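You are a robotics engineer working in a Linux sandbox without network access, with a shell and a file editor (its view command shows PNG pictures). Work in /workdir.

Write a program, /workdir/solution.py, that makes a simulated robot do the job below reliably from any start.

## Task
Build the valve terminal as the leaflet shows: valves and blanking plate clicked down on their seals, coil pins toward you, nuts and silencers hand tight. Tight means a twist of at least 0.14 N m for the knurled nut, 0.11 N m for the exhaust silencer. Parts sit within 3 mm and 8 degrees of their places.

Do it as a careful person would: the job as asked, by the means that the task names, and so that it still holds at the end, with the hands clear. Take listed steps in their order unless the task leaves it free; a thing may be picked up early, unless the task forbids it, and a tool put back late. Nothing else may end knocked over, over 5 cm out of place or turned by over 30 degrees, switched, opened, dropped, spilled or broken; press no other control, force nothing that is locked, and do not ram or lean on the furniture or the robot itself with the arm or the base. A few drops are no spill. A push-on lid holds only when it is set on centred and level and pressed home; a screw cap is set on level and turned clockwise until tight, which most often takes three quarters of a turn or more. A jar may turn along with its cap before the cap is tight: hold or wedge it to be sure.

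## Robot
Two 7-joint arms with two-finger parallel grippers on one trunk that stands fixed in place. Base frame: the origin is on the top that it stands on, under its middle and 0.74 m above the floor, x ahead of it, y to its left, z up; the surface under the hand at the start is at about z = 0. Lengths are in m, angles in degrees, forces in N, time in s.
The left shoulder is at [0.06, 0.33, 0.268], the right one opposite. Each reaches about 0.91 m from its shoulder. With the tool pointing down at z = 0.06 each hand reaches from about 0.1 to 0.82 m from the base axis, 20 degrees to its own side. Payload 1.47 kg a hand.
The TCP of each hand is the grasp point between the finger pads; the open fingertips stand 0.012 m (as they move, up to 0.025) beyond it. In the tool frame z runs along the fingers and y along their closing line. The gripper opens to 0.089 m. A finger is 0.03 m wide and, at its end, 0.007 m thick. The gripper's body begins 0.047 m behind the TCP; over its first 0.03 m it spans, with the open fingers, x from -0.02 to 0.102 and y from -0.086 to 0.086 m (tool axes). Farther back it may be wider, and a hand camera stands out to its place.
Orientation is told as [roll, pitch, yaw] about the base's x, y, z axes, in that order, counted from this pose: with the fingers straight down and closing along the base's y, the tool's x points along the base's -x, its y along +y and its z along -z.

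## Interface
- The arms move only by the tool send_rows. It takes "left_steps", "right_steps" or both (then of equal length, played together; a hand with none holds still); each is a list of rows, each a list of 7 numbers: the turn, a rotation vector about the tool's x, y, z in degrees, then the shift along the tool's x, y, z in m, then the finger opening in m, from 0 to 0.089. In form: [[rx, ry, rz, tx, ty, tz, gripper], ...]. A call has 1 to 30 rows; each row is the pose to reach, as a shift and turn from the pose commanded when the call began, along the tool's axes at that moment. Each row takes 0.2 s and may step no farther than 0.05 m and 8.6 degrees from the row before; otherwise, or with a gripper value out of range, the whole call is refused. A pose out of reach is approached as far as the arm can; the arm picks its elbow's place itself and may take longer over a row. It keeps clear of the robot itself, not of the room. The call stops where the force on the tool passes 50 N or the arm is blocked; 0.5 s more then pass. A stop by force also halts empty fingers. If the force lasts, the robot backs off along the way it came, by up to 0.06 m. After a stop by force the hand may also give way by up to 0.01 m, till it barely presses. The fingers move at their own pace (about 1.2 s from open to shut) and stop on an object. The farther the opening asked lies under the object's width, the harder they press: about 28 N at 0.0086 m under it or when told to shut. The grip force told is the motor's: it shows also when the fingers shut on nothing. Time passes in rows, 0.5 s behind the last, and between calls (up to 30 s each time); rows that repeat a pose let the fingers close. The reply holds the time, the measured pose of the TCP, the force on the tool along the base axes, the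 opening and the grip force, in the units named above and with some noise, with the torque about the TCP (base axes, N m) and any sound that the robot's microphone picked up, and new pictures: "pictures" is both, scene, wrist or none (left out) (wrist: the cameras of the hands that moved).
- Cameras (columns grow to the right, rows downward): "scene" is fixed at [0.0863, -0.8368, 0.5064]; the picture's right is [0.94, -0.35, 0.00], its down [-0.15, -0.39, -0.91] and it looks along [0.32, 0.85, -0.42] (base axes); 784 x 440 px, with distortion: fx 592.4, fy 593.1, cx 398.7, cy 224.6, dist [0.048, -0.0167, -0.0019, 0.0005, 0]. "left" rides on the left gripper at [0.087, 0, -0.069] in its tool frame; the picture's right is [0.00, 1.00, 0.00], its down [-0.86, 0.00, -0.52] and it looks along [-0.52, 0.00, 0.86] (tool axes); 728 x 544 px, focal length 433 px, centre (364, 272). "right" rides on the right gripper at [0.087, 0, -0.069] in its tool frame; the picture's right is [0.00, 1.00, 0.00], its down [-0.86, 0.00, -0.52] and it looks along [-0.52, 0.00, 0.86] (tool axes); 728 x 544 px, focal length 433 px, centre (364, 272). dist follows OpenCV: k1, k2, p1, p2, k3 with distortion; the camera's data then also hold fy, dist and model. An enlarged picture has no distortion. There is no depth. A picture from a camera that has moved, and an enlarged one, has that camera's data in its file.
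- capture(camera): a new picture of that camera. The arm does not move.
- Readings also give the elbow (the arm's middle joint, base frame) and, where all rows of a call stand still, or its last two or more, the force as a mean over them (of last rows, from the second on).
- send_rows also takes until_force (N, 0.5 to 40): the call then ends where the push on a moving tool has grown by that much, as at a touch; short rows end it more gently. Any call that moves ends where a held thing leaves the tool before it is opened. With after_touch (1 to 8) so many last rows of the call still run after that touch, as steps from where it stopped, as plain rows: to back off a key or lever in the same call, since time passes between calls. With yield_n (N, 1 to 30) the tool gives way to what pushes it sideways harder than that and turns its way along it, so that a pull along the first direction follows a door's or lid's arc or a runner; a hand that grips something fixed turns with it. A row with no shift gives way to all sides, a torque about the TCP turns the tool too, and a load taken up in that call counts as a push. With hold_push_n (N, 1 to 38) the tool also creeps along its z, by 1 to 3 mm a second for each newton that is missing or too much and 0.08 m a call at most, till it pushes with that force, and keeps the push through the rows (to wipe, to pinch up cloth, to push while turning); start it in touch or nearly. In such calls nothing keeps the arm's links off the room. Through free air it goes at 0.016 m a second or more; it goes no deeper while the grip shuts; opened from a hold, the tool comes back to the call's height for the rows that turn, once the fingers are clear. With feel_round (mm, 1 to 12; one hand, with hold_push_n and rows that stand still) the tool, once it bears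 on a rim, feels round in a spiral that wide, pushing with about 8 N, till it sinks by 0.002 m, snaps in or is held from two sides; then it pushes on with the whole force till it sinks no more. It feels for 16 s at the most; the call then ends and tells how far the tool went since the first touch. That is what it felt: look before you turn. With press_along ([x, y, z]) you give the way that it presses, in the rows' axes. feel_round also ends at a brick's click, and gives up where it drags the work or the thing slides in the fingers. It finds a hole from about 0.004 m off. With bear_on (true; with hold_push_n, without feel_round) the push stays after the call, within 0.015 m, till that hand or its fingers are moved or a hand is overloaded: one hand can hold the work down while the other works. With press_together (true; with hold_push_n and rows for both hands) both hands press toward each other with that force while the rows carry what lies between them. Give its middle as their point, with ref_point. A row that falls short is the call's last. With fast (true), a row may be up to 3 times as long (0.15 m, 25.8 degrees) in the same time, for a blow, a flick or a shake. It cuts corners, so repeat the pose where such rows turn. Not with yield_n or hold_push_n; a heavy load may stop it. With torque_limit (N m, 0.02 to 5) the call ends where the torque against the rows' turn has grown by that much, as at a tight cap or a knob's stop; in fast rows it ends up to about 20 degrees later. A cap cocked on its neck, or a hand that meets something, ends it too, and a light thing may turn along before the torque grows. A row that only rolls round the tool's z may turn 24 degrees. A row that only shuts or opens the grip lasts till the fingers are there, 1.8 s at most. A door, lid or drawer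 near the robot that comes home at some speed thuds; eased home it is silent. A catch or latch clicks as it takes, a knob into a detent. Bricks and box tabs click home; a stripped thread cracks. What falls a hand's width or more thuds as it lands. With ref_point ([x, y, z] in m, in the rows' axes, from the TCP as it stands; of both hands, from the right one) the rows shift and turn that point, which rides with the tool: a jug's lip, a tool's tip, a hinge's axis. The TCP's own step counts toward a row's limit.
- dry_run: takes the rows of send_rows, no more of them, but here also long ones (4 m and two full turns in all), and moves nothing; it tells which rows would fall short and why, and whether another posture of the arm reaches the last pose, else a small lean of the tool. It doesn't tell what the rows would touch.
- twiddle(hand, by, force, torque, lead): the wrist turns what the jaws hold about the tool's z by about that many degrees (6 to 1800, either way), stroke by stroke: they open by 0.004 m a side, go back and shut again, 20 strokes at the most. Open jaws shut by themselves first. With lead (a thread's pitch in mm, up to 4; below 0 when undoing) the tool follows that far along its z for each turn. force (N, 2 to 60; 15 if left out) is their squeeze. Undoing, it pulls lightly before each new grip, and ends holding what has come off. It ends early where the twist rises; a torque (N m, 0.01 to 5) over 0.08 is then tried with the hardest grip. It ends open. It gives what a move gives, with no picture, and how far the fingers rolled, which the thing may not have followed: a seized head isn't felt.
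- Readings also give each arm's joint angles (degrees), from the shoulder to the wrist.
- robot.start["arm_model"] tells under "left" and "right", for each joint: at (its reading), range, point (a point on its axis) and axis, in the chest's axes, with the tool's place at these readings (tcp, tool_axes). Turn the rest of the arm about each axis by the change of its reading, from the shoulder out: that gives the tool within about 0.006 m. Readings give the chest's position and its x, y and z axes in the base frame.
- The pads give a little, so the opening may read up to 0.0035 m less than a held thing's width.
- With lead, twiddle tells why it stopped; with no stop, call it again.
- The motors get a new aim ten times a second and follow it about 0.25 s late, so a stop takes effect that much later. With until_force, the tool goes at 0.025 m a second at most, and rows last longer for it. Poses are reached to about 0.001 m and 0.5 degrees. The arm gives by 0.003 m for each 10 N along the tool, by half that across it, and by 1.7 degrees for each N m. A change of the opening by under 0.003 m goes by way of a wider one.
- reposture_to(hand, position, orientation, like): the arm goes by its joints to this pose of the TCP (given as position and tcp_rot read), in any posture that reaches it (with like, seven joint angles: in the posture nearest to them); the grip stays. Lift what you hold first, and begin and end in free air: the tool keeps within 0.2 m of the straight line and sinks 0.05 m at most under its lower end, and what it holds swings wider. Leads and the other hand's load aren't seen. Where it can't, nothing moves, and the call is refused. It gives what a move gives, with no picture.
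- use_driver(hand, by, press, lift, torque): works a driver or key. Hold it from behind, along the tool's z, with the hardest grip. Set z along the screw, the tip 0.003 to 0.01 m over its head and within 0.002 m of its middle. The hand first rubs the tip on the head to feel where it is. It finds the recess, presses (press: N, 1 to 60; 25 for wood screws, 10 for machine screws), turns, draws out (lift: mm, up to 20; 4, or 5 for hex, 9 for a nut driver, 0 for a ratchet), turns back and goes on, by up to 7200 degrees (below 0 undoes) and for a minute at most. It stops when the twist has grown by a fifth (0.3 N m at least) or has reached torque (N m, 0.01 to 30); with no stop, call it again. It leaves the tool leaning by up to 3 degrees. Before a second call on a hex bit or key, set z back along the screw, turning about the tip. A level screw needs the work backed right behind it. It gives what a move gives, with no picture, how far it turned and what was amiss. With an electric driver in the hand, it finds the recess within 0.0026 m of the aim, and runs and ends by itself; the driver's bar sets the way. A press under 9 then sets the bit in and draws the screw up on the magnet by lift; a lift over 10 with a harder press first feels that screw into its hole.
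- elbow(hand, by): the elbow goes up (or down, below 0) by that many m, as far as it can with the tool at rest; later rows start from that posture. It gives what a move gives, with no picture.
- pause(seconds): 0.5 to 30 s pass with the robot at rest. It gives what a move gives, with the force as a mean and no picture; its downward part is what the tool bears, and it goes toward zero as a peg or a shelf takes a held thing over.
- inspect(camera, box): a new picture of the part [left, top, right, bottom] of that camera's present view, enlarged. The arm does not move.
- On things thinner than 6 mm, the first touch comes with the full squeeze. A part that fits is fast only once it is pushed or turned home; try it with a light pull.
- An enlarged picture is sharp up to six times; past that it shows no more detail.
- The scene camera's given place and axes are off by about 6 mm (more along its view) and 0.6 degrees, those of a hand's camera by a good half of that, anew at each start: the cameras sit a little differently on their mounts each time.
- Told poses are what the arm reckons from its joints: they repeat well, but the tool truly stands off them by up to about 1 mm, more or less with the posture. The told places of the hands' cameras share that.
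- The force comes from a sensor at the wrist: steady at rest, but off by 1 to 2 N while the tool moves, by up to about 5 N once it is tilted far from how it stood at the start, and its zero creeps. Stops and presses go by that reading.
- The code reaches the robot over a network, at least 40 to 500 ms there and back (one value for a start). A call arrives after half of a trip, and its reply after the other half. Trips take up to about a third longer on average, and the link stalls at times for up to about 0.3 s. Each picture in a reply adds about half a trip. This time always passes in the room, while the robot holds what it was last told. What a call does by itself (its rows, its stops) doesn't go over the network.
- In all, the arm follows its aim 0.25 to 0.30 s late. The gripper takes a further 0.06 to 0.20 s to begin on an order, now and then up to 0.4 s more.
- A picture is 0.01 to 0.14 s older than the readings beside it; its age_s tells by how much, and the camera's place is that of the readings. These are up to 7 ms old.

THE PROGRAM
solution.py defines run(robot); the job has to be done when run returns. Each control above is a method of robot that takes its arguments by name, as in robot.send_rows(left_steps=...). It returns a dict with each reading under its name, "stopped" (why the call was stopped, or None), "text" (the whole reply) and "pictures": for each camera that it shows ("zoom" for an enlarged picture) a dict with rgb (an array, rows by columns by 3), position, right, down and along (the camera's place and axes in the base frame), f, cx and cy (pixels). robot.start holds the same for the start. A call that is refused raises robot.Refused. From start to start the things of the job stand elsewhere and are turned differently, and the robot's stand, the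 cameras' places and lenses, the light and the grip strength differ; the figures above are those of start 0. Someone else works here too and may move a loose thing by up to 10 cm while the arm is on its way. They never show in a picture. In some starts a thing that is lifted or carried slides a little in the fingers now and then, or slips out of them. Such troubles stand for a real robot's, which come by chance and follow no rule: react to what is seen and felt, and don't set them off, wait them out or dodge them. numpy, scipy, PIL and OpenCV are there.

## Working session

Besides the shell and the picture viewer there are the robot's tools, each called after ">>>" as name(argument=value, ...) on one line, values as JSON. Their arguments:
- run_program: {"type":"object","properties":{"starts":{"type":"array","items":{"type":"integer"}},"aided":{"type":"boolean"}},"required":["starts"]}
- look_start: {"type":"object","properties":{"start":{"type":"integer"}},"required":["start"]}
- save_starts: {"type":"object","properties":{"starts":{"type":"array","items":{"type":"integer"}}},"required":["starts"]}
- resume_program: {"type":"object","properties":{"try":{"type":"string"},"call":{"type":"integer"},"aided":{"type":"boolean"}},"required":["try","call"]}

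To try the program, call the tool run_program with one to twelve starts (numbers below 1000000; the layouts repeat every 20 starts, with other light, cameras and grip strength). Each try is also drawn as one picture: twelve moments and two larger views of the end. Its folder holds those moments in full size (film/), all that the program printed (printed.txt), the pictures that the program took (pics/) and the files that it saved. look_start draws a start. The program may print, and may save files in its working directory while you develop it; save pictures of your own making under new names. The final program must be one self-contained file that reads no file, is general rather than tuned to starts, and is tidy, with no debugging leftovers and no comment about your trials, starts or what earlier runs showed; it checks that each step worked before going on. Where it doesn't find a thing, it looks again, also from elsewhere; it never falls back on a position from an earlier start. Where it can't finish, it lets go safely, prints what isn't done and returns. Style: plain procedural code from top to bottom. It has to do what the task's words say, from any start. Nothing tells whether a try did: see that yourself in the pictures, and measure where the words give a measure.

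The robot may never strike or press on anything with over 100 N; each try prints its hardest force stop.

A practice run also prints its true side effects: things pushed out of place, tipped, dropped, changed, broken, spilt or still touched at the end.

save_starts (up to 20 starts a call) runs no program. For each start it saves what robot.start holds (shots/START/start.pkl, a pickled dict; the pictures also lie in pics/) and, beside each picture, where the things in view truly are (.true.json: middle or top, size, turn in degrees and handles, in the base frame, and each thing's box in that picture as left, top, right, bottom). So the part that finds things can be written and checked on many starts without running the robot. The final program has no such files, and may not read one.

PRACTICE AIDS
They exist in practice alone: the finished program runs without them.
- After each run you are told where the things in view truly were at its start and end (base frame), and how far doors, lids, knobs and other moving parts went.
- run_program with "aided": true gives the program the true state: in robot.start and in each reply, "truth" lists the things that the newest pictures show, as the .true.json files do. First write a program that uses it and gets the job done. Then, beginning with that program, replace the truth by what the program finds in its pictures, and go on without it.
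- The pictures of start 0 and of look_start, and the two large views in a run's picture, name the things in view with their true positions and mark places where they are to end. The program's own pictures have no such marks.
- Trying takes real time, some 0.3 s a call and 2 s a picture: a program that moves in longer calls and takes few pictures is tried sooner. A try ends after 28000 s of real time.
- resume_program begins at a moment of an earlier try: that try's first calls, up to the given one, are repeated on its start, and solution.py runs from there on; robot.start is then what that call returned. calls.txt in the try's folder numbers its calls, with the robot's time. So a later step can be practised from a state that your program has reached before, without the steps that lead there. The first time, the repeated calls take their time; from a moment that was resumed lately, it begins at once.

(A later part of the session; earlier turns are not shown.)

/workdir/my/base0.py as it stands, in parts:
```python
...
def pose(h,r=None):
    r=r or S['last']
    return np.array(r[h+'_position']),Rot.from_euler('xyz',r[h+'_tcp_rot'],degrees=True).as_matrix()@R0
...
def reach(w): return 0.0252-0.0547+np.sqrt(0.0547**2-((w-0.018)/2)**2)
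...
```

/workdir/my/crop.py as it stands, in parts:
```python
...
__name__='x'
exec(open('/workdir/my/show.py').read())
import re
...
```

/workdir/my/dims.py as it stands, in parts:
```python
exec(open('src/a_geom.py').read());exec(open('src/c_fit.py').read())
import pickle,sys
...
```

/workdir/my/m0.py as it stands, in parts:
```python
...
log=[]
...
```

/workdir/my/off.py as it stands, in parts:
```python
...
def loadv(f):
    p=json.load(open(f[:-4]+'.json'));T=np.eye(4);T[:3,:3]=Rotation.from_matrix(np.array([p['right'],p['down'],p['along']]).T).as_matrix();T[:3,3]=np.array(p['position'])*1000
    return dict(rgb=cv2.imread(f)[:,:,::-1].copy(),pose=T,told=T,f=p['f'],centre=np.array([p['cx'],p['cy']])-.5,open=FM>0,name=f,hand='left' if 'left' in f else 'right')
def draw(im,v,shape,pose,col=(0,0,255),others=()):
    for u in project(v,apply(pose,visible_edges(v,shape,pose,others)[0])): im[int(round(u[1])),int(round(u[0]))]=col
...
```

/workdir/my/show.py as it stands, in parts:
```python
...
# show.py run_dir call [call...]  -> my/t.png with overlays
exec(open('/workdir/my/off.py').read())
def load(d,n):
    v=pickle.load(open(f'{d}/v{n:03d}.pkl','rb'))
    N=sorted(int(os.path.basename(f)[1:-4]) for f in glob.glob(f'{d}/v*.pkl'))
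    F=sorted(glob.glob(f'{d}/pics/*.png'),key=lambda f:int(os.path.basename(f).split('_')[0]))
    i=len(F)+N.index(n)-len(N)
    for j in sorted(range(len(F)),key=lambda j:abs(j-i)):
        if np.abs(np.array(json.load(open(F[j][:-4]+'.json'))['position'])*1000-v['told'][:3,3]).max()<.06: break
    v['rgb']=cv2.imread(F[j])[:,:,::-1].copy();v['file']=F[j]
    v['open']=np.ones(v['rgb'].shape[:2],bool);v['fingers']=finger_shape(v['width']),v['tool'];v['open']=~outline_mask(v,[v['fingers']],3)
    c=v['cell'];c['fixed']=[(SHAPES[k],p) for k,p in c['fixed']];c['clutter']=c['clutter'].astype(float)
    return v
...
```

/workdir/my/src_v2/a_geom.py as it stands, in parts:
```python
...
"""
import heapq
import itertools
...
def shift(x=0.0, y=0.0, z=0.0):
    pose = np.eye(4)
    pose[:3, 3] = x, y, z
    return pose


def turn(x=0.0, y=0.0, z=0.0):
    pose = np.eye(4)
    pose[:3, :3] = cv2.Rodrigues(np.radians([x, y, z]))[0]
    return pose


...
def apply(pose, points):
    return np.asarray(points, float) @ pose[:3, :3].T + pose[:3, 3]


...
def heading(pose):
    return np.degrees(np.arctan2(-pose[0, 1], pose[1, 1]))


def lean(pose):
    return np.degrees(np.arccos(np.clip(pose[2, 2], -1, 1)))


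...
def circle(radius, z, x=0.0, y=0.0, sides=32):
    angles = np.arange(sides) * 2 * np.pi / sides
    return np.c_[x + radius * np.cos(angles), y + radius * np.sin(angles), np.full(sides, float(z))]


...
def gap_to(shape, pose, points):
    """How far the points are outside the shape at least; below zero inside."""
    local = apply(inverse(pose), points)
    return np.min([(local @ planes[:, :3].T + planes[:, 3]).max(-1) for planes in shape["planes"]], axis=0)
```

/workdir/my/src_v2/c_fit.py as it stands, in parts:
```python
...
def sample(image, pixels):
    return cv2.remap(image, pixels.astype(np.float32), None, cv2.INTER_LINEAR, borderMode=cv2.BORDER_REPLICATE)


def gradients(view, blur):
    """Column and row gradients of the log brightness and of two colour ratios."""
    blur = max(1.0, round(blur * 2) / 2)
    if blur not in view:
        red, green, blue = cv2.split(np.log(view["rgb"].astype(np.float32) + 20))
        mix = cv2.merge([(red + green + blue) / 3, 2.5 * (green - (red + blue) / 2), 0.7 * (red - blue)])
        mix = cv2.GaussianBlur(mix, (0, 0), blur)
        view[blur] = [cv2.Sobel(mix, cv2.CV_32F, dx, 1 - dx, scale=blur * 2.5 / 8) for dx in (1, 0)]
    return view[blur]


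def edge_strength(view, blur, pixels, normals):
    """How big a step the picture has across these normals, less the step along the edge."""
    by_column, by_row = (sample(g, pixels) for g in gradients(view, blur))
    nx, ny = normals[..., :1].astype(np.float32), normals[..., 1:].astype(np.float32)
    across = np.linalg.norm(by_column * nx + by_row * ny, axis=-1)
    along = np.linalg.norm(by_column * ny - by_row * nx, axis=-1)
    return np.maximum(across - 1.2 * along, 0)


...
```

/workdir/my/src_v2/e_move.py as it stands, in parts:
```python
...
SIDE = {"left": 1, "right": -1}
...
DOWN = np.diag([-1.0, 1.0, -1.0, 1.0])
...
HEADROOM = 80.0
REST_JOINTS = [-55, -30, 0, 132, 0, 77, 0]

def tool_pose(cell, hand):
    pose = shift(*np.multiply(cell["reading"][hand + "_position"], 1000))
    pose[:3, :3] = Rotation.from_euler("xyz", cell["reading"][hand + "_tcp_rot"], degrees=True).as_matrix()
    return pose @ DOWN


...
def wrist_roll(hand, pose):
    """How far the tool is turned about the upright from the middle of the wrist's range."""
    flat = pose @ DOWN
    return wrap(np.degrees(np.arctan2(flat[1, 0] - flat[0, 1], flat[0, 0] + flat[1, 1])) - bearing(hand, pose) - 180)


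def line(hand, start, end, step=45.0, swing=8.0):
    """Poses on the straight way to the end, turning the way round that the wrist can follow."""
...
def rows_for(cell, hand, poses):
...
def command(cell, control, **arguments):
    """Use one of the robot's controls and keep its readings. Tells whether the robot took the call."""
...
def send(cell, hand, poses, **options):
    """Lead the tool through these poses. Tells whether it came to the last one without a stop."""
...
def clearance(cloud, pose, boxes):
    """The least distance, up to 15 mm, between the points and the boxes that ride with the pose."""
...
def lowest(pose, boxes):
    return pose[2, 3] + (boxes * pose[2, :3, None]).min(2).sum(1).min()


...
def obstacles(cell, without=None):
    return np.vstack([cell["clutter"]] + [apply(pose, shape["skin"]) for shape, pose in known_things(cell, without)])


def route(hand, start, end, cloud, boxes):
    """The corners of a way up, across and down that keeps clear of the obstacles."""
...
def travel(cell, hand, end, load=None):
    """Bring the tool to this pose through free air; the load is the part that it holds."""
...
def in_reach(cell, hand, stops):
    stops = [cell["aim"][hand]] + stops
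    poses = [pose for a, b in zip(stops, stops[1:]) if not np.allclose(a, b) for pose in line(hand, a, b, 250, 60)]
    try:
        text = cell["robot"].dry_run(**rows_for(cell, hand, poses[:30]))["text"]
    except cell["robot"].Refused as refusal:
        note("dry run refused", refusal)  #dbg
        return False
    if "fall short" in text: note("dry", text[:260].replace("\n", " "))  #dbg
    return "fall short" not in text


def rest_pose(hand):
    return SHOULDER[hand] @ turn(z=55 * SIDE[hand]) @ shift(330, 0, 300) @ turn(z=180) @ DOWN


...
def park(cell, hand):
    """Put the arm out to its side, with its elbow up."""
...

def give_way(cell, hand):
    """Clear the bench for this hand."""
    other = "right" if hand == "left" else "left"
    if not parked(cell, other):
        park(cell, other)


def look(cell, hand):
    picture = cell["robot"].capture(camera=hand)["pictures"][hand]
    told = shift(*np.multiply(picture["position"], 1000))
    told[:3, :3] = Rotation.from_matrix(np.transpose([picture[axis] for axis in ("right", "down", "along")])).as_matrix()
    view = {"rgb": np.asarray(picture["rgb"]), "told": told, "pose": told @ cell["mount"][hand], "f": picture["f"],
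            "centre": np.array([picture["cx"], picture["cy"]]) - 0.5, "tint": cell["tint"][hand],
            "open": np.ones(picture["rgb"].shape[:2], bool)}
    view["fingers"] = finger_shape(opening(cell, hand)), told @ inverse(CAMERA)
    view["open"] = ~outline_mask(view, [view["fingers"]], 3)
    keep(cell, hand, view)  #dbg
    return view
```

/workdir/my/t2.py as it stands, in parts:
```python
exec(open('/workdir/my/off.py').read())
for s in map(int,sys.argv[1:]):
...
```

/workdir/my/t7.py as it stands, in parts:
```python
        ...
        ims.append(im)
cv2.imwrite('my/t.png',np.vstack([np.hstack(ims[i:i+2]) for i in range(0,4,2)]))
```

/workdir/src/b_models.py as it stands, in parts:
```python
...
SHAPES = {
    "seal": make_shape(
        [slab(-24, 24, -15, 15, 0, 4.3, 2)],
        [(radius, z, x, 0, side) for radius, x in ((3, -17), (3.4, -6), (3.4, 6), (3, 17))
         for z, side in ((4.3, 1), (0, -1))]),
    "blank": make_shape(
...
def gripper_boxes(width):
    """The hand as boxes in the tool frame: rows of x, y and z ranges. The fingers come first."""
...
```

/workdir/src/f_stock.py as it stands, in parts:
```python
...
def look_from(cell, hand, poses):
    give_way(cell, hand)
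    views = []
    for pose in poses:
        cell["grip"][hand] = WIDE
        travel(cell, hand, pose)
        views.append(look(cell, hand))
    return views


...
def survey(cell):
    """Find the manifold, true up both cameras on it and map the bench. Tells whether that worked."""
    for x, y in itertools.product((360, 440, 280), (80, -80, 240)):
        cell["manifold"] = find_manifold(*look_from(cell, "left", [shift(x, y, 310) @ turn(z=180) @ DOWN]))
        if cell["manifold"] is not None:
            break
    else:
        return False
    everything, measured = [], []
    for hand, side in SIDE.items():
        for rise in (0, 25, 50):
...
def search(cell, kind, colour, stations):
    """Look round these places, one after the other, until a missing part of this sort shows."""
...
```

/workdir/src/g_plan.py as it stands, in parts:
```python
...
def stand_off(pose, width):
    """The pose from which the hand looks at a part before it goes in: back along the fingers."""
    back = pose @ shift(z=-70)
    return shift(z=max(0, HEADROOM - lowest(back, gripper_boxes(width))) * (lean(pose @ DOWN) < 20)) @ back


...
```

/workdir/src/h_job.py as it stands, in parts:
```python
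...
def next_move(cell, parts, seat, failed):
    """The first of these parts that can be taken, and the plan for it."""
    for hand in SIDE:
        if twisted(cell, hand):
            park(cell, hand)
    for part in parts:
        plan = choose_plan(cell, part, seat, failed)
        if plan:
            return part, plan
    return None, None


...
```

View /workdir/runs/013_start31/film.png

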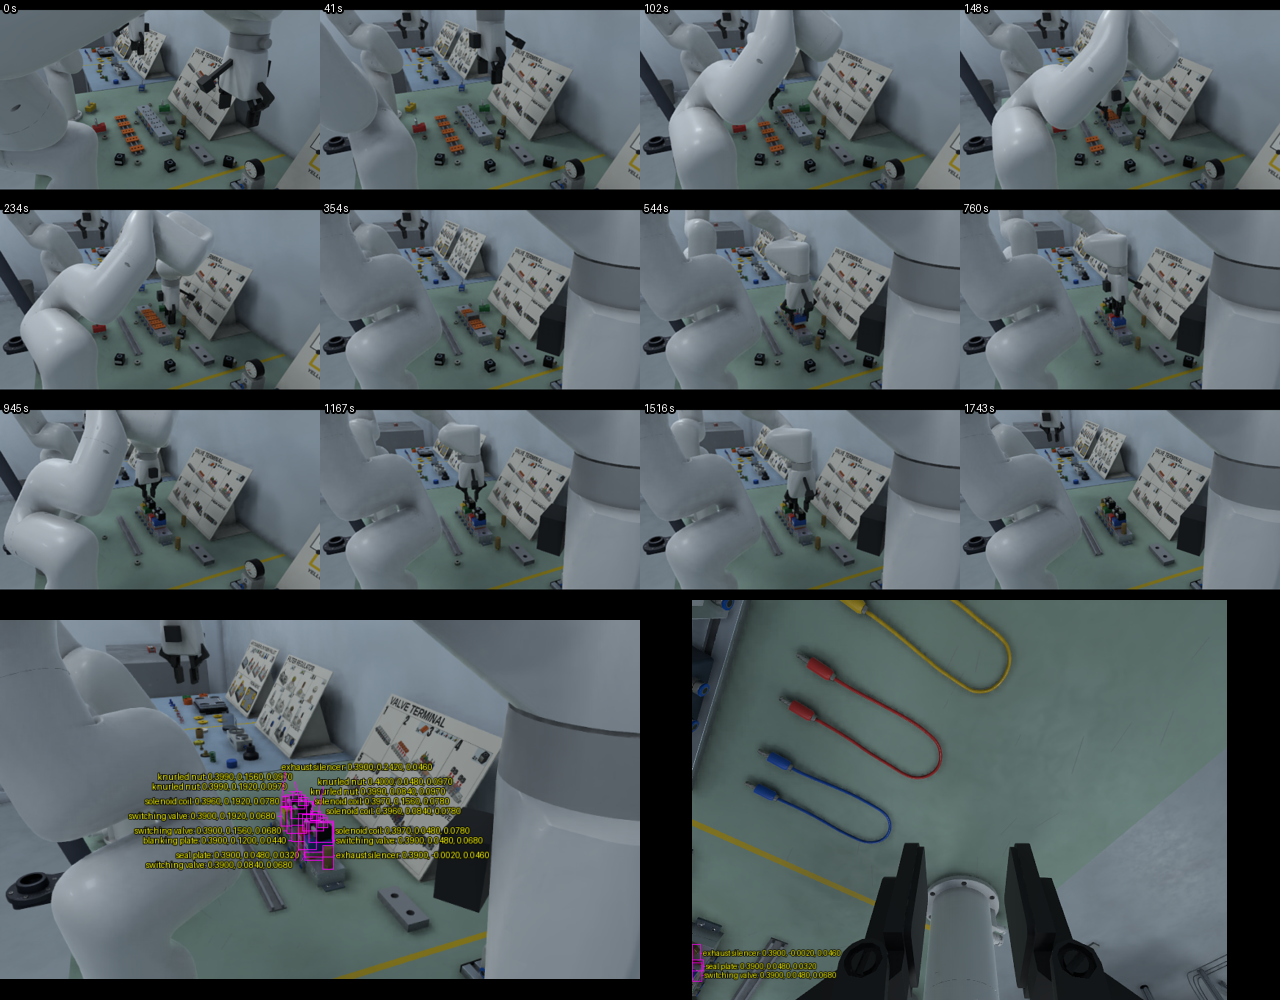

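```bash
cd /workdir; python3 - <<'E'
def sub(f,a,b,n=1):
    s=open('src/'+f).read(); assert s.count(a)>=1,(f,a); assert n!=1 or s.count(a)==1,(f,a); open('src/'+f,'w').write(s.replace(a,b))
s=open('src/c_fit.py').read()
a=s.index('def gradients(');b=s.index('def edge_strength(')
s=s[:a]+'''@functools.lru_cache(maxsize=10)
def gradients(picture, shape, blur):
    """Column and row gradients of the log brightness and of two colour ratios, from a picture's bytes."""
    red, green, blue = cv2.split(np.log(np.frombuffer(picture, np.uint8).reshape(shape) + np.float32(20)))
    mix = cv2.merge([(red + green + blue) / 3, 2.5 * (green - (red + blue) / 2), 0.7 * (red - blue)])
    mix = cv2.GaussianBlur(mix, (0, 0), blur)
    return [cv2.Sobel(mix, cv2.CV_32F, dx, 1 - dx, scale=blur * 2.5 / 8) for dx in (1, 0)]


'''+s[b:]
s=s.replace('''    by_column, by_row = (sample(g, pixels) for g in gradients(view, blur))
''','''    blur = max(1.0, round(blur * 2) / 2)
    by_column, by_row = (sample(g, pixels) for g in gradients(view["bytes"], view["rgb"].shape, blur))
''')
open('src/c_fit.py','w').write(s)
sub('a_geom.py','import heapq','import functools\nimport heapq')
sub('e_move.py','''    view = {"rgb": np.asarray(picture["rgb"]), "told": told, "pose": told @ cell["mount"][hand], "f": picture["f"],
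''','''    rgb = np.asarray(picture["rgb"], np.uint8)
    view = {"rgb": rgb, "bytes": rgb.tobytes(), "told": told, "pose": told @ cell["mount"][hand], "f": picture["f"],
''')
sub('e_move.py','np.ones(picture["rgb"].shape[:2], bool)','np.ones(rgb.shape[:2], bool)')
sub('e_move.py','turn(z=55 * SIDE[hand]) @ shift(330, 0, 300)','turn(z=60 * SIDE[hand]) @ shift(450, 0, 280)')
sub('e_move.py','REST_JOINTS = [-55, -30, 0, 132, 0, 77, 0]','REST_JOINTS = [-60, -4, 0, 113, 0, 71, 0]')
sub('e_move.py','''def give_way(''','''def unwind(cell, hand):
    """Turn the wrist away from the nearer end of its range."""
    way = SIDE[hand] * np.sign(cell["reading"][hand + "_joint angles"][6])
    send(cell, hand, [cell["aim"][hand] @ turn(z=way * angle) for angle in (15, 30, 45, 60)])


def give_way(''')
sub('f_stock.py','''        travel(cell, hand, pose)
        views.append''','''        if not travel(cell, hand, pose):
            park(cell, hand)
            travel(cell, hand, pose)
        views.append''')
sub('f_stock.py','''    for x, y in itertools.product((360, 440, 280)''','''    for hand in SIDE:
        unwind(cell, hand)
    for x, y in itertools.product((360, 440, 280)''')
s=open('my/off.py').read()
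s=s.replace("return dict(rgb=cv2.imread(f)[:,:,::-1].copy(),","rgb=cv2.imread(f)[:,:,::-1].copy()\n    return dict(rgb=rgb,bytes=rgb.tobytes(),")
open('my/off.py','w').write(s)
s=open('my/show.py').read()
s=s.replace(";v['file']=F[j]",";v['file']=F[j];v['bytes']=v['rgb'].tobytes()")
open('my/show.py','w').write(s)
E
cat > my/preach.py <<'E'
def run(robot):
    cell = {"robot": robot, "reading": robot.start, "parts": [], "fixed": [(SHAPES["robot"], np.eye(4))], "clutter": np.zeros((0, 3)), "grip": dict.fromkeys(SIDE, 50.0)}
    cell["aim"] = {hand: tool_pose(cell, hand) for hand in SIDE}
    for hand in SIDE: unwind(cell, hand)
    for hand in SIDE:
        park(cell, hand); pose = rest_pose(hand)
        command(cell, "reposture_to", hand=hand, position=list(pose[:3, 3] / 1000), orientation=[0, 0, heading(pose)], like=REST_JOINTS)
        cell["aim"][hand] = tool_pose(cell, hand)
        print(hand, cell["reading"][hand + "_joint angles"])
    rng = np.random.default_rng(int(1e4 * abs(robot.start["left_position"][1]))); out = []; cloud = obstacles(cell); boxes = gripper_boxes(50); t0 = time.time()
    while time.time() - t0 < 420:
        hand = str(rng.choice(list(SIDE))); p = np.array([rng.uniform(50, 230), rng.uniform(-480, 480), 8])
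        take = shift(*p) @ turn(z=rng.uniform(0, 360)) @ turn(y=rng.choice([0, 0, 15, -15, 30, -30, 45, -45, 60, -60])) @ DOWN @ shift(z=-18)
        if gap_to(SHAPES["robot"], np.eye(4), p) < 20 or clearance(cloud, take, boxes) < 0 or lowest(take, boxes[2:]) < 2 or abs(wrist_roll(hand, take)) > 160: continue
        above = stand_off(take, 50)
        stops = route(hand, cell["aim"][hand], above, cloud, boxes) + [take]
        poses = [pose for a, b in zip(stops, stops[1:]) if not np.allclose(a, b) for pose in line(hand, a, b, 250, 60)]
        try: text = robot.dry_run(**rows_for(cell, hand, poses[:30]))["text"]
        except robot.Refused as e: text = "refused " + str(e)
        out.append((hand, take, poses, text))
    pickle.dump(out, open("reach.pkl", "wb")); print(len(out))
E
python3 my/build.py my/preach.py
```

```text
1751 lines
```

>>> run_program(starts=[22,0,1,3,4,7], aided=true)

```text
start 22: the program ran to its end; ended at 95 s after 404 calls; force stops 0; side effects: none; picture: runs/014_start22/film.png
truly, at the start (base frame, m): seal plate middle [0.286, 0.198, 0.012], turned -94.0 degrees; solenoid coil middle [0.216, -0.232, 0.014], turned -42.0 degrees; seal plate middle [0.282, 0.136, 0.012], turned -94.0 degrees; solenoid coil middle [0.088, 0.077, 0.014], turned 67.0 degrees; seal plate middle [0.277, 0.074, 0.012], turned -94.0 degrees; seal plate middle [0.273, 0.012, 0.012], turned -94.0 degrees; solenoid coil middle [0.462, -0.024, 0.014], turned -139.0 degrees; seal plate middle [0.268, -0.05, 0.012], turned -94.0 degrees; solenoid coil middle [0.489, -0.309, 0.014], turned 126.0 degrees; switching valve middle [0.199, 0.185, 0.033], turned -122.0 degrees; knurled nut middle [0.186, 0.353, 0.006], turned -143.0 degrees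; switching valve middle [0.24, 0.4, 0.033], turned 3.0 degrees; knurled nut middle [0.296, 0.367, 0.006], turned 27.0 degrees; blanking plate middle [0.44, 0.289, 0.009], turned -38.0 degrees; switching valve middle [0.438, 0.476, 0.033], turned -23.0 degrees; knurled nut middle [0.187, 0.058, 0.006], turned -45.0 degrees
truly, at the end (base frame, m): seal plate middle [0.286, 0.198, 0.012], turned -94.0 degrees; solenoid coil middle [0.216, -0.232, 0.014], turned -42.0 degrees; seal plate middle [0.282, 0.136, 0.012], turned -94.0 degrees; solenoid coil middle [0.088, 0.077, 0.014], turned 67.0 degrees; seal plate middle [0.277, 0.074, 0.012], turned -94.0 degrees; seal plate middle [0.273, 0.012, 0.012], turned -94.0 degrees; solenoid coil middle [0.462, -0.024, 0.014], turned -139.0 degrees; seal plate middle [0.268, -0.05, 0.012], turned -94.0 degrees; solenoid coil middle [0.489, -0.309, 0.014], turned 126.0 degrees; switching valve middle [0.199, 0.185, 0.033], turned -122.0 degrees; switching valve middle [0.24, 0.4, 0.033], turned 3.0 degrees; knurled nut middle [0.296, 0.367, 0.006], turned 27.0 degrees; blanking plate middle [0.44, 0.289, 0.009], turned -38.0 degrees; switching valve middle [0.438, 0.476, 0.033], turned -23.0 degrees; knurled nut middle [0.187, 0.058, 0.006], turned -45.0 degrees; switching valve middle [0.366, 0.4, 0.033], turned 106.0 degrees
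left [-58.5, -5.5, -1.4, 114.3, -0.3, 71.1, 0.3]
right [-58.3, -5.4, -1.6, 114.3, -0.3, 70.9, 0.0]
397

start 0: the program ran to its end; ended at 124 s after 394 calls; force stops 0; side effects: none; picture: runs/014_start0/film.png
truly, at the start (base frame, m): seal plate middle [0.22, 0.094, 0.012], turned -90.0 degrees; solenoid coil middle [0.407, -0.164, 0.014], turned -32.0 degrees; seal plate middle [0.22, 0.032, 0.012], turned -90.0 degrees; solenoid coil middle [0.284, -0.281, 0.014], turned 153.0 degrees; seal plate middle [0.22, -0.03, 0.012], turned -90.0 degrees; seal plate middle [0.22, -0.092, 0.012], turned -90.0 degrees; solenoid coil middle [0.099, -0.237, 0.014], turned 2.0 degrees; seal plate middle [0.22, -0.154, 0.012], turned -90.0 degrees; solenoid coil middle [0.356, -0.233, 0.014], turned 1.0 degrees; switching valve middle [0.407, 0.185, 0.033], turned 59.0 degrees; knurled nut middle [0.137, -0.051, 0.006], turned -52.0 degrees; switching valve middle [0.21, 0.366, 0.033], turned -127.0 degrees; knurled nut middle [0.13, -0.163, 0.006], turned -179.0 degrees; blanking plate middle [0.323, 0.176, 0.009], turned 35.0 degrees; switching valve middle [0.489, 0.241, 0.033], turned -108.0 degrees; knurled nut middle [0.456, 0.106, 0.006], turned 89.0 degrees
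truly, at the end (base frame, m): seal plate middle [0.22, 0.094, 0.012], turned -90.0 degrees; solenoid coil middle [0.407, -0.164, 0.014], turned -32.0 degrees; seal plate middle [0.22, 0.032, 0.012], turned -90.0 degrees; solenoid coil middle [0.284, -0.281, 0.014], turned 153.0 degrees; seal plate middle [0.22, -0.03, 0.012], turned -90.0 degrees; seal plate middle [0.22, -0.092, 0.012], turned -90.0 degrees; solenoid coil middle [0.099, -0.237, 0.014], turned 2.0 degrees; seal plate middle [0.22, -0.154, 0.012], turned -90.0 degrees; solenoid coil middle [0.356, -0.233, 0.014], turned 1.0 degrees; switching valve middle [0.407, 0.185, 0.033], turned 59.0 degrees; knurled nut middle [0.137, -0.051, 0.006], turned -52.0 degrees; knurled nut middle [0.13, -0.163, 0.006], turned -179.0 degrees; blanking plate middle [0.323, 0.176, 0.009], turned 35.0 degrees; switching valve middle [0.489, 0.241, 0.033], turned -108.0 degrees; knurled nut middle [0.456, 0.106, 0.006], turned 89.0 degrees; knurled nut middle [0.17, -0.177, 0.006], turned -179.0 degrees
left [-57.7, -5.5, -2.3, 114.4, -0.1, 71.0, 0.3]
right [-56.7, -5.4, -3.1, 114.4, -0.3, 71.0, 0.2]
386

start 1: the program ran to its end; ended at 51 s after 434 calls; force stops 0; side effects: none; picture: runs/014_start1/film.png
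truly, at the start (base frame, m): seal plate middle [0.2, 0.204, 0.012], turned -88.0 degrees; solenoid coil middle [0.237, -0.178, 0.014], turned -34.0 degrees; seal plate middle [0.202, 0.142, 0.012], turned -88.0 degrees; solenoid coil middle [0.23, -0.304, 0.014], turned 168.0 degrees; seal plate middle [0.204, 0.08, 0.012], turned -88.0 degrees; seal plate middle [0.206, 0.018, 0.012], turned -88.0 degrees; solenoid coil middle [0.575, -0.2, 0.014], turned -71.0 degrees; seal plate middle [0.207, -0.044, 0.012], turned -88.0 degrees; solenoid coil middle [0.276, -0.111, 0.014], turned 138.0 degrees; switching valve middle [0.265, 0.053, 0.033], turned -9.0 degrees; knurled nut middle [0.411, -0.081, 0.006], turned -63.0 degrees; switching valve middle [0.423, 0.152, 0.033], turned -163.0 degrees; knurled nut middle [0.145, -0.008, 0.006], turned 1.0 degrees; blanking plate middle [0.452, 0.373, 0.009], turned -58.0 degrees; switching valve middle [0.415, 0.3, 0.033], turned -117.0 degrees; knurled nut middle [0.52, -0.213, 0.006], turned 56.0 degrees
truly, at the end (base frame, m): seal plate middle [0.2, 0.204, 0.012], turned -88.0 degrees; solenoid coil middle [0.237, -0.178, 0.014], turned -34.0 degrees; seal plate middle [0.202, 0.142, 0.012], turned -88.0 degrees; solenoid coil middle [0.23, -0.304, 0.014], turned 168.0 degrees; seal plate middle [0.204, 0.08, 0.012], turned -88.0 degrees; seal plate middle [0.206, 0.018, 0.012], turned -88.0 degrees; solenoid coil middle [0.575, -0.2, 0.014], turned -71.0 degrees; seal plate middle [0.207, -0.044, 0.012], turned -88.0 degrees; solenoid coil middle [0.276, -0.111, 0.014], turned 138.0 degrees; switching valve middle [0.265, 0.053, 0.033], turned -9.0 degrees; knurled nut middle [0.411, -0.081, 0.006], turned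 -63.0 degrees; switching valve middle [0.423, 0.152, 0.033], turned -163.0 degrees; knurled nut middle [0.145, -0.008, 0.006], turned 1.0 degrees; blanking plate middle [0.452, 0.373, 0.009], turned -58.0 degrees; switching valve middle [0.415, 0.3, 0.033], turned -117.0 degrees; knurled nut middle [0.52, -0.213, 0.006], turned 56.0 degrees
left [-59.4, -5.5, -0.5, 114.4, -0.2, 71.0, 0.0]
right [-57.0, -5.4, -2.8, 114.3, -0.4, 71.0, 0.4]
427

start 3: the program ran to its end; ended at 67 s after 428 calls; force stops 0; side effects: none; picture: runs/014_start3/film.png
truly, at the start (base frame, m): seal plate middle [0.293, 0.12, 0.012], turned -85.0 degrees; solenoid coil middle [0.439, -0.119, 0.014], turned -21.0 degrees; seal plate middle [0.298, 0.058, 0.012], turned -85.0 degrees; solenoid coil middle [0.586, -0.293, 0.014], turned 155.0 degrees; seal plate middle [0.304, -0.004, 0.012], turned -85.0 degrees; seal plate middle [0.309, -0.066, 0.012], turned -85.0 degrees; solenoid coil middle [0.299, -0.284, 0.014], turned 104.0 degrees; seal plate middle [0.314, -0.128, 0.012], turned -85.0 degrees; solenoid coil middle [0.485, -0.058, 0.014], turned -175.0 degrees; switching valve middle [0.394, 0.256, 0.033], turned 155.0 degrees; knurled nut middle [0.394, 0.314, 0.006], turned -39.0 degrees; switching valve middle [0.467, 0.26, 0.033], turned 112.0 degrees; knurled nut middle [0.495, 0.084, 0.006], turned 88.0 degrees; blanking plate middle [0.331, 0.336, 0.009], turned -63.0 degrees; switching valve middle [0.528, 0.328, 0.033], turned -169.0 degrees; knurled nut middle [0.238, 0.084, 0.006], turned 166.0 degrees
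truly, at the end (base frame, m): seal plate middle [0.293, 0.12, 0.012], turned -85.0 degrees; solenoid coil middle [0.439, -0.119, 0.014], turned -21.0 degrees; seal plate middle [0.298, 0.058, 0.012], turned -85.0 degrees; solenoid coil middle [0.586, -0.293, 0.014], turned 155.0 degrees; seal plate middle [0.304, -0.004, 0.012], turned -85.0 degrees; seal plate middle [0.309, -0.066, 0.012], turned -85.0 degrees; solenoid coil middle [0.299, -0.284, 0.014], turned 104.0 degrees; seal plate middle [0.314, -0.128, 0.012], turned -85.0 degrees; solenoid coil middle [0.485, -0.058, 0.014], turned -175.0 degrees; switching valve middle [0.394, 0.256, 0.033], turned 155.0 degrees; knurled nut middle [0.394, 0.314, 0.006], turned -39.0 degrees; switching valve middle [0.467, 0.26, 0.033], turned 112.0 degrees; knurled nut middle [0.495, 0.084, 0.006], turned 88.0 degrees; blanking plate middle [0.331, 0.336, 0.009], turned -63.0 degrees; switching valve middle [0.528, 0.328, 0.033], turned -169.0 degrees; knurled nut middle [0.238, 0.084, 0.006], turned 166.0 degrees
left [-59.6, -5.4, -0.2, 114.3, -0.3, 71.2, 0.1]
right [-56.7, -5.6, -3.2, 114.5, -0.1, 70.9, 0.0]
421

start 4: the program ran to its end; ended at 93 s after 405 calls; force stops 0; side effects: none; picture: runs/014_start4/film.png
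truly, at the start (base frame, m): seal plate middle [0.274, 0.134, 0.012], turned -89.0 degrees; solenoid coil middle [0.462, -0.056, 0.014], turned -59.0 degrees; seal plate middle [0.275, 0.072, 0.012], turned -89.0 degrees; solenoid coil middle [0.17, -0.302, 0.014], turned -51.0 degrees; seal plate middle [0.276, 0.01, 0.012], turned -89.0 degrees; seal plate middle [0.277, -0.052, 0.012], turned -89.0 degrees; solenoid coil middle [0.152, 0.01, 0.014], turned 40.0 degrees; seal plate middle [0.278, -0.114, 0.012], turned -89.0 degrees; solenoid coil middle [0.561, -0.243, 0.014], turned -49.0 degrees; switching valve middle [0.41, 0.258, 0.033], turned -98.0 degrees; knurled nut middle [0.447, 0.194, 0.006], turned -166.0 degrees; switching valve middle [0.37, 0.36, 0.033], turned -14.0 degrees; knurled nut middle [0.329, 0.135, 0.006], turned -38.0 degrees; blanking plate middle [0.487, 0.065, 0.009], turned -71.0 degrees; switching valve middle [0.284, 0.386, 0.033], turned 175.0 degrees; knurled nut middle [0.463, -0.127, 0.006], turned -141.0 degrees
truly, at the end (base frame, m): seal plate middle [0.274, 0.134, 0.012], turned -89.0 degrees; solenoid coil middle [0.462, -0.056, 0.014], turned -59.0 degrees; seal plate middle [0.275, 0.072, 0.012], turned -89.0 degrees; solenoid coil middle [0.17, -0.302, 0.014], turned -51.0 degrees; seal plate middle [0.276, 0.01, 0.012], turned -89.0 degrees; seal plate middle [0.277, -0.052, 0.012], turned -89.0 degrees; solenoid coil middle [0.152, 0.01, 0.014], turned 40.0 degrees; seal plate middle [0.278, -0.114, 0.012], turned -89.0 degrees; solenoid coil middle [0.561, -0.243, 0.014], turned -49.0 degrees; switching valve middle [0.41, 0.258, 0.033], turned -98.0 degrees; knurled nut middle [0.447, 0.194, 0.006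], turned -166.0 degrees; switching valve middle [0.37, 0.36, 0.033], turned -14.0 degrees; knurled nut middle [0.329, 0.135, 0.006], turned -38.0 degrees; blanking plate middle [0.487, 0.065, 0.009], turned -71.0 degrees; switching valve middle [0.284, 0.386, 0.033], turned 175.0 degrees; knurled nut middle [0.463, -0.127, 0.006], turned -141.0 degrees
left [-59.1, -5.5, -0.8, 114.3, -0.1, 71.1, 0.2]
right [-58.1, -5.5, -1.9, 114.5, -0.1, 70.9, -0.1]
397

start 7: the program ran to its end; ended at 104 s after 372 calls; force stops 0; side effects: none; picture: runs/014_start7/film.png
truly, at the start (base frame, m): seal plate middle [0.27, 0.094, 0.012], turned -90.0 degrees; solenoid coil middle [0.319, -0.214, 0.014], turned 4.0 degrees; seal plate middle [0.27, 0.032, 0.012], turned -90.0 degrees; solenoid coil middle [0.33, -0.017, 0.014], turned -82.0 degrees; seal plate middle [0.27, -0.03, 0.012], turned -90.0 degrees; seal plate middle [0.27, -0.092, 0.012], turned -90.0 degrees; solenoid coil middle [0.152, -0.049, 0.014], turned 88.0 degrees; seal plate middle [0.27, -0.154, 0.012], turned -90.0 degrees; solenoid coil middle [0.479, -0.078, 0.014], turned 93.0 degrees; switching valve middle [0.444, 0.232, 0.033], turned 16.0 degrees; knurled nut middle [0.477, 0.117, 0.006], turned 49.0 degrees; switching valve middle [0.475, 0.019, 0.033], turned 147.0 degrees; knurled nut middle [0.268, 0.177, 0.006], turned -8.0 degrees; blanking plate middle [0.132, 0.219, 0.009], turned 89.0 degrees; switching valve middle [0.202, 0.025, 0.033], turned -48.0 degrees; switching valve middle [0.17, 0.149, 0.033], turned 126.0 degrees
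truly, at the end (base frame, m): seal plate middle [0.27, 0.094, 0.012], turned -90.0 degrees; solenoid coil middle [0.319, -0.214, 0.014], turned 4.0 degrees; seal plate middle [0.27, 0.032, 0.012], turned -90.0 degrees; solenoid coil middle [0.33, -0.017, 0.014], turned -82.0 degrees; seal plate middle [0.27, -0.03, 0.012], turned -90.0 degrees; seal plate middle [0.27, -0.092, 0.012], turned -90.0 degrees; solenoid coil middle [0.152, -0.049, 0.014], turned 88.0 degrees; seal plate middle [0.27, -0.154, 0.012], turned -90.0 degrees; solenoid coil middle [0.479, -0.078, 0.014], turned 93.0 degrees; switching valve middle [0.444, 0.232, 0.033], turned 16.0 degrees; knurled nut middle [0.477, 0.117, 0.006], turned 49.0 degrees; switching valve middle [0.475, 0.019, 0.033], turned 147.0 degrees; knurled nut middle [0.268, 0.177, 0.006], turned -8.0 degrees; blanking plate middle [0.132, 0.219, 0.009], turned 89.0 degrees; switching valve middle [0.202, 0.025, 0.033], turned -48.0 degrees; switching valve middle [0.17, 0.149, 0.033], turned 126.0 degrees
left [-57.5, -5.3, -2.3, 114.2, -0.4, 71.2, 0.4]
right [-57.4, -5.5, -2.5, 114.4, -0.3, 70.9, 0.2]
364
```

```bash
cd /workdir; cat > my/t8.py <<'E'
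exec(open('/workdir/my/off.py').read())
import re,collections
D=sum((pickle.load(open(f,'rb')) for f in glob.glob('runs/014_*/reach.pkl')),[])
im=np.full((2*480,2*900,3),255,np.uint8);C=collections.Counter()
col={'ok':(0,170,0),'other':(0,0,255),'body':(255,0,0),'joint':(200,0,200),'stret':(0,0,0),'x':(0,200,200)}
for hand,take,poses,text in D:
    k='ok' if 'fall short' not in text and 'refused' not in text else 'other' if 'other arm' in text else 'body' if 'body' in text else 'joint' if 'joint' in text.split('(row')[-1][:30] else 'stret' if 'stretched' in text else 'x'
    last=k!='ok' and str(len(poses)) in re.search(r'row ([\d, ]+)',text).group(1).replace(',',' ').split()
    C[k,last]+=1
    for i,(p,flat) in enumerate(((apply(take,(0,0,-247)),False),(take[:3,3],True),(apply(take,(87,0,-80)),True),(apply(take,(0,0,-120)),False))):
        if flat and lean(take@DOWN)>1: continue
        u=(int(450-p[1]*SIDE[hand]*.8+900*(i%2)),int(400-p[0]*.8+480*(i//2)))
        cv2.circle(im,u,2 if k=='ok' or last else 3,col[k],-1 if k=='ok' or last else 1)
for i in range(4):
    for x,y in((0,0),(60,330),(60,-330)): cv2.circle(im,(int(450-y*.8+900*(i%2)),int(400-x*.8+480*(i//2))),40,(0,0,0))
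    cv2.putText(im,['wrist','tcp upright','camera upright','body'][i],(20+900*(i%2),20+480*(i//2)),0,.6,(0,0,0))
print(C);cv2.imwrite('my/t.png',im)
E
python3 my/t8.py
```

```text
Counter({('ok', False): 1172, ('other', True): 476, ('body', True): 340, ('joint', True): 185, ('stret', True): 161, ('other', False): 23, ('stret', False): 21, ('body', False): 14})
```

View /workdir/my/t.png

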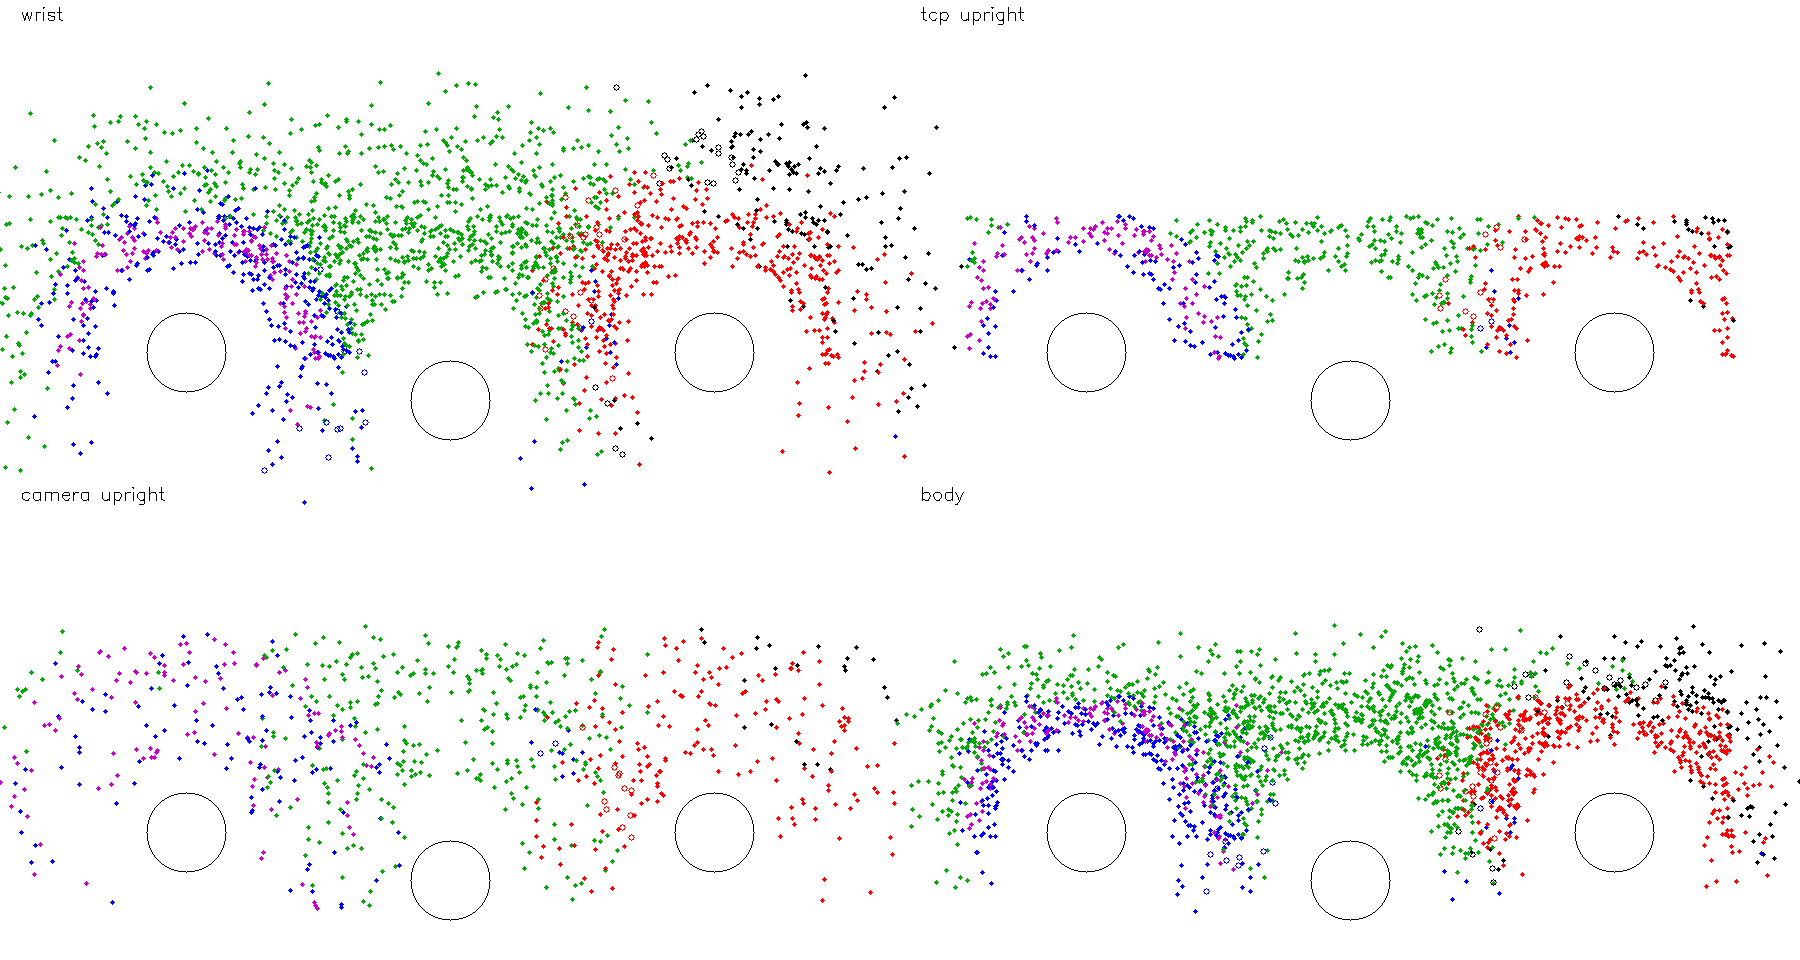

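```bash
cd /workdir; cat > my/t8.py <<'E'
exec(open('/workdir/my/off.py').read())
import re,collections
D=sum((pickle.load(open(f,'rb')) for f in glob.glob('runs/014_*/reach.pkl')),[])
B=gripper_boxes(50)
def dist(cloud,pose,boxes):
    local=pose[:3,:3].T@(cloud-pose[:3,3]).T
    return np.linalg.norm(np.maximum(np.maximum(boxes[:,:,:1]-local,local-boxes[:,:,1:]),0),axis=1).min()
R=[]
for hand,take,poses,text in D:
    k='ok' if 'fall short' not in text else 'other' if 'other arm' in text else 'body' if 'body' in text else 'stret' if 'stretched' in text else 'joint'
    s=SIDE[hand];own=np.array([(60,330*s,z) for z in range(0,270,10)],float);oth=own*[1,-1,1]
    row=int(re.search(r'\(row (\d+)',text).group(1)) if k!='ok' else 0
    short=float(re.search(r'short by ([\d.]+)',text).group(1))*1000 if row else 0
    P=poses[row-1] if row else take
    w=apply(P,(0,0,-247))
    R.append((k,len(poses)-row,short,dist(own,P,B[:4]),dist(own,P,B[4:13]),dist(own,P,B[13:15]),np.linalg.norm((w-own[0])[:2]),np.linalg.norm(w-own[-1]),dist(oth,P,B[:15]),np.linalg.norm((w-oth[0])[:2]),w[0],w[1]*s,w[2],lean(P@DOWN),wrist_roll(hand,P)))
K=np.array([r[0] for r in R]);X=np.array([r[1:] for r in R]);N='back short fing body cam wr wr3 oth wo wx wy wz lean roll'.split()
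np.set_printoptions(precision=0)
print(N);print('ok min',np.sort(X[K=='ok'],0)[[0,3,10,30,-30,-3,-1]])
for k in ('body','joint','other','stret'):
    Y=X[K==k]
    print(k,collections.Counter(Y[:,0].astype(int).tolist()))
    Y=Y[(Y[:,1]<15)];print(Y[np.argsort(Y[:,5])][::max(1,len(Y)//16)].astype(int))
E
python3 my/t8.py
```

```text
['back', 'short', 'fing', 'body', 'cam', 'wr', 'wr3', 'oth', 'wo', 'wx', 'wy', 'wz', 'lean', 'roll']
ok min [[   3.    0.   63.   69.   56.  173.  173.   61.  164.  -88. -315.  195.    0. -160.]
 [   4.    0.   69.   73.   59.  176.  177.   79.  168.  -68. -299.  195.    0. -159.]
 [   4.    0.   78.   79.   66.  180.  181.   88.  178.  -47. -254.  195.    0. -158.]
 [   4.    0.   87.   86.   81.  189.  190.  100.  195.   19. -195.  195.    0. -149.]
 [   9.    0.  534.  483.  530.  574.  574.  753.  896.  353.  555.  273.   45.  152.]
 [  10.    0.  698.  633.  691.  677.  677.  782.  971.  396.  633.  273.   45.  159.]
 [  10.    0.  709.  635.  696.  687.  687.  782.  993.  408.  655.  273.   45.  160.]]
body Counter({1: 172, 0: 155, 2: 23, 3: 3, 4: 1})
[[   1   12  114   82   57  143  169  509  583  173  242  349    0  145]
 [   1   11  136  103   92  169  191  467  530  157  191  349    0  136]
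 [   1   10   97   75  105  170  190  527  560  186  215  344   14  110]
 [   0    6   88   69  130  172  172  645  740  220  393  263   14   -6]
 [   0    9   87   69  130  173  173  509  566  193  220  263   15  -11]
 [   0    4  140  108  167  174  174  575  641  229  288  273    0   44]
 [   0   13  104   82  145  177  177  516  591  213  241  263   15  -69]
 [   0   13  114   84  126  178  178  478  512  148  174  263   14 -101]
 [   0   14  113   85  124  180  180  430  499  130  164  263   14 -104]
 [   0   10  113   92  118  187  187  581  624  236  268  263   14  112]
 [   0    6  110   93  153  187  187  453  526  176  182  263   14  -63]
 [   0   12  155  121  184  194  194  401  475  112  142  273    0   75]
 [   0    5  157  123  168  196  197  448  512  174  169  273    0  103]
 [   0   13   96   74  109  204  205  560  749  254  393  237   29  103]
 [   0   13  167  131  185  205  205  385  457   88  126  273    0   95]
 [   0    4   85   74  139  206  207  708  800  224  453  237   30  -68]
 [   1   12  100   88  106  219  223  419  440   50  110  298   29  112]
 [   1   12  183  148  197  256  259  364  451  -63  104  298   29  -91]
 [   2    4  482  461  436  517  582  159  183  162 -177  527    0  132]]
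joint Counter({0: 132, 1: 53})
[[   1   13  105   66  121  122  148  668  702  177  362  344   14  -54]
 [   1   12  103   69  121  124  150  601  633  178  292  344   14   57]
 [   1   11   96   63  121  127  156  542  636  182  294  349    0  -40]
 [   1    9   93   61  120  128  156  466  535   89  205  349    0  -49]
 [   1    8  100   68  124  129  157  682  746  162  409  349    0   35]
 [   1    9  105   64  126  129  157  682  747  161  410  349    0   24]
 [   1    8   96   64  123  130  158  715  780  114  449  349    0   48]
 [   1    7  102   70  126  131  159  576  643  188  300  349    0   34]
 [   1    7   94   65   85  132  159  642  708  186  367  349    0  123]
 [   1    5   95   65   83  132  159  669  777  126  444  349    0 -125]
 [   1    5  106   68  128  132  160  655  720  183  379  349    0   28]
 [   1    5  111   67  130  133  160  463  544  120  211  349    0   19]
 [   1    5  110   67  130  133  160  711  778  126  445  349    0  -21]
 [   1    5  157   98   81  141  164  478  551  142  215  344   14  148]
 [   1   10  144  103  133  158  163  425  505   28  174  298   29 -124]
 [   1    7  129   90  148  167  171  740  824   27  494  298   29   66]
 [   0   10  131  104  161  169  170  485  600  210  251  273    0   63]
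 [   0   10  132   96  160  170  171  503  568  192  222  273    0  -86]
 [   0   10  132  104  162  170  171  731  796  173  458  273    0  -59]
 [   0   10  137  105   96  171  171  632  747  216  400  273    0  135]
 [   0   10  138  106  165  172  172  427  542  173  200  273    0   44]]
other Counter({2: 369, 3: 70, 4: 37, 1: 23})
[[   2    7  498  423  483  411  473  132  280  162  -68  494   29  -12]
 [   3    9  488  449  420  436  531  160  223   61 -106  564   29 -138]
 [   2    9  419  394  454  446  519  137  224  114 -112  526    0   24]
 [   2    7  525  452  513  461  501  125  328  272  -79  454   45  -43]
 [   2    5  500  458  518  477  543  150  253  207 -124  518   14   28]
 [   2   13  535  478  459  491  544  116  267  235 -128  494   29  139]
 [   2   13  465  436  506  504  570  123  179  138 -168  527    0   72]
 [   2   11  470  443  511  509  575  115  164  117 -176  527    0  -67]
 [   2   13  468  436  493  521  571  127  248  240 -159  494   29   90]
 [   2    9  447  449  403  536  595  151  145  130 -202  518   14 -150]
 [   2    5  476  459  528  549  607  145  227  238 -190  518   14  -60]
 [   3   14  517  491  560  555  625  150  225  240 -195  547    0   67]
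 [   3    4  508  501  561  575  641  140  138  162 -236  543   25   42]
 [   3   14  496  487  543  595  673  171  143  -60 -252  574   45 -108]
 [   2   11  448  468  525  599  643  122  145  185 -255  493   29  -10]
 [   2   11  576  553  614  613  669  133  168  215 -263  527    0  -56]
 [   3    8  600  577  637  636  689  122  175  229 -283  526    0   49]]
stret Counter({2: 120, 3: 45, 4: 17})
[[   3    7  485  504  495  529  700  249  151  127 -194  718   14  143]
 [   3   11  484  505  488  529  700  254  143    6 -197  718   14  152]
 [   3    9  453  476  521  569  693  271  141  -40 -230  654   45  130]
 [   2    5  512  532  589  663  703  155  229  286 -293  494   29    9]
 [   3   13  533  546  607  671  714  181  269  325 -286  503   25  -34]
 [   3   12  496  503  551  672  706  221  365  414 -242  475   37 -105]
 [   2   11  483  503  500  675  702  239  385  433 -233  454   45 -146]
 [   3    9  623  606  665  676  725  132  147  207 -330  520   13   49]
 [   3    6  537  529  598  678  711  259  426  469 -210  475   37  -85]]
```

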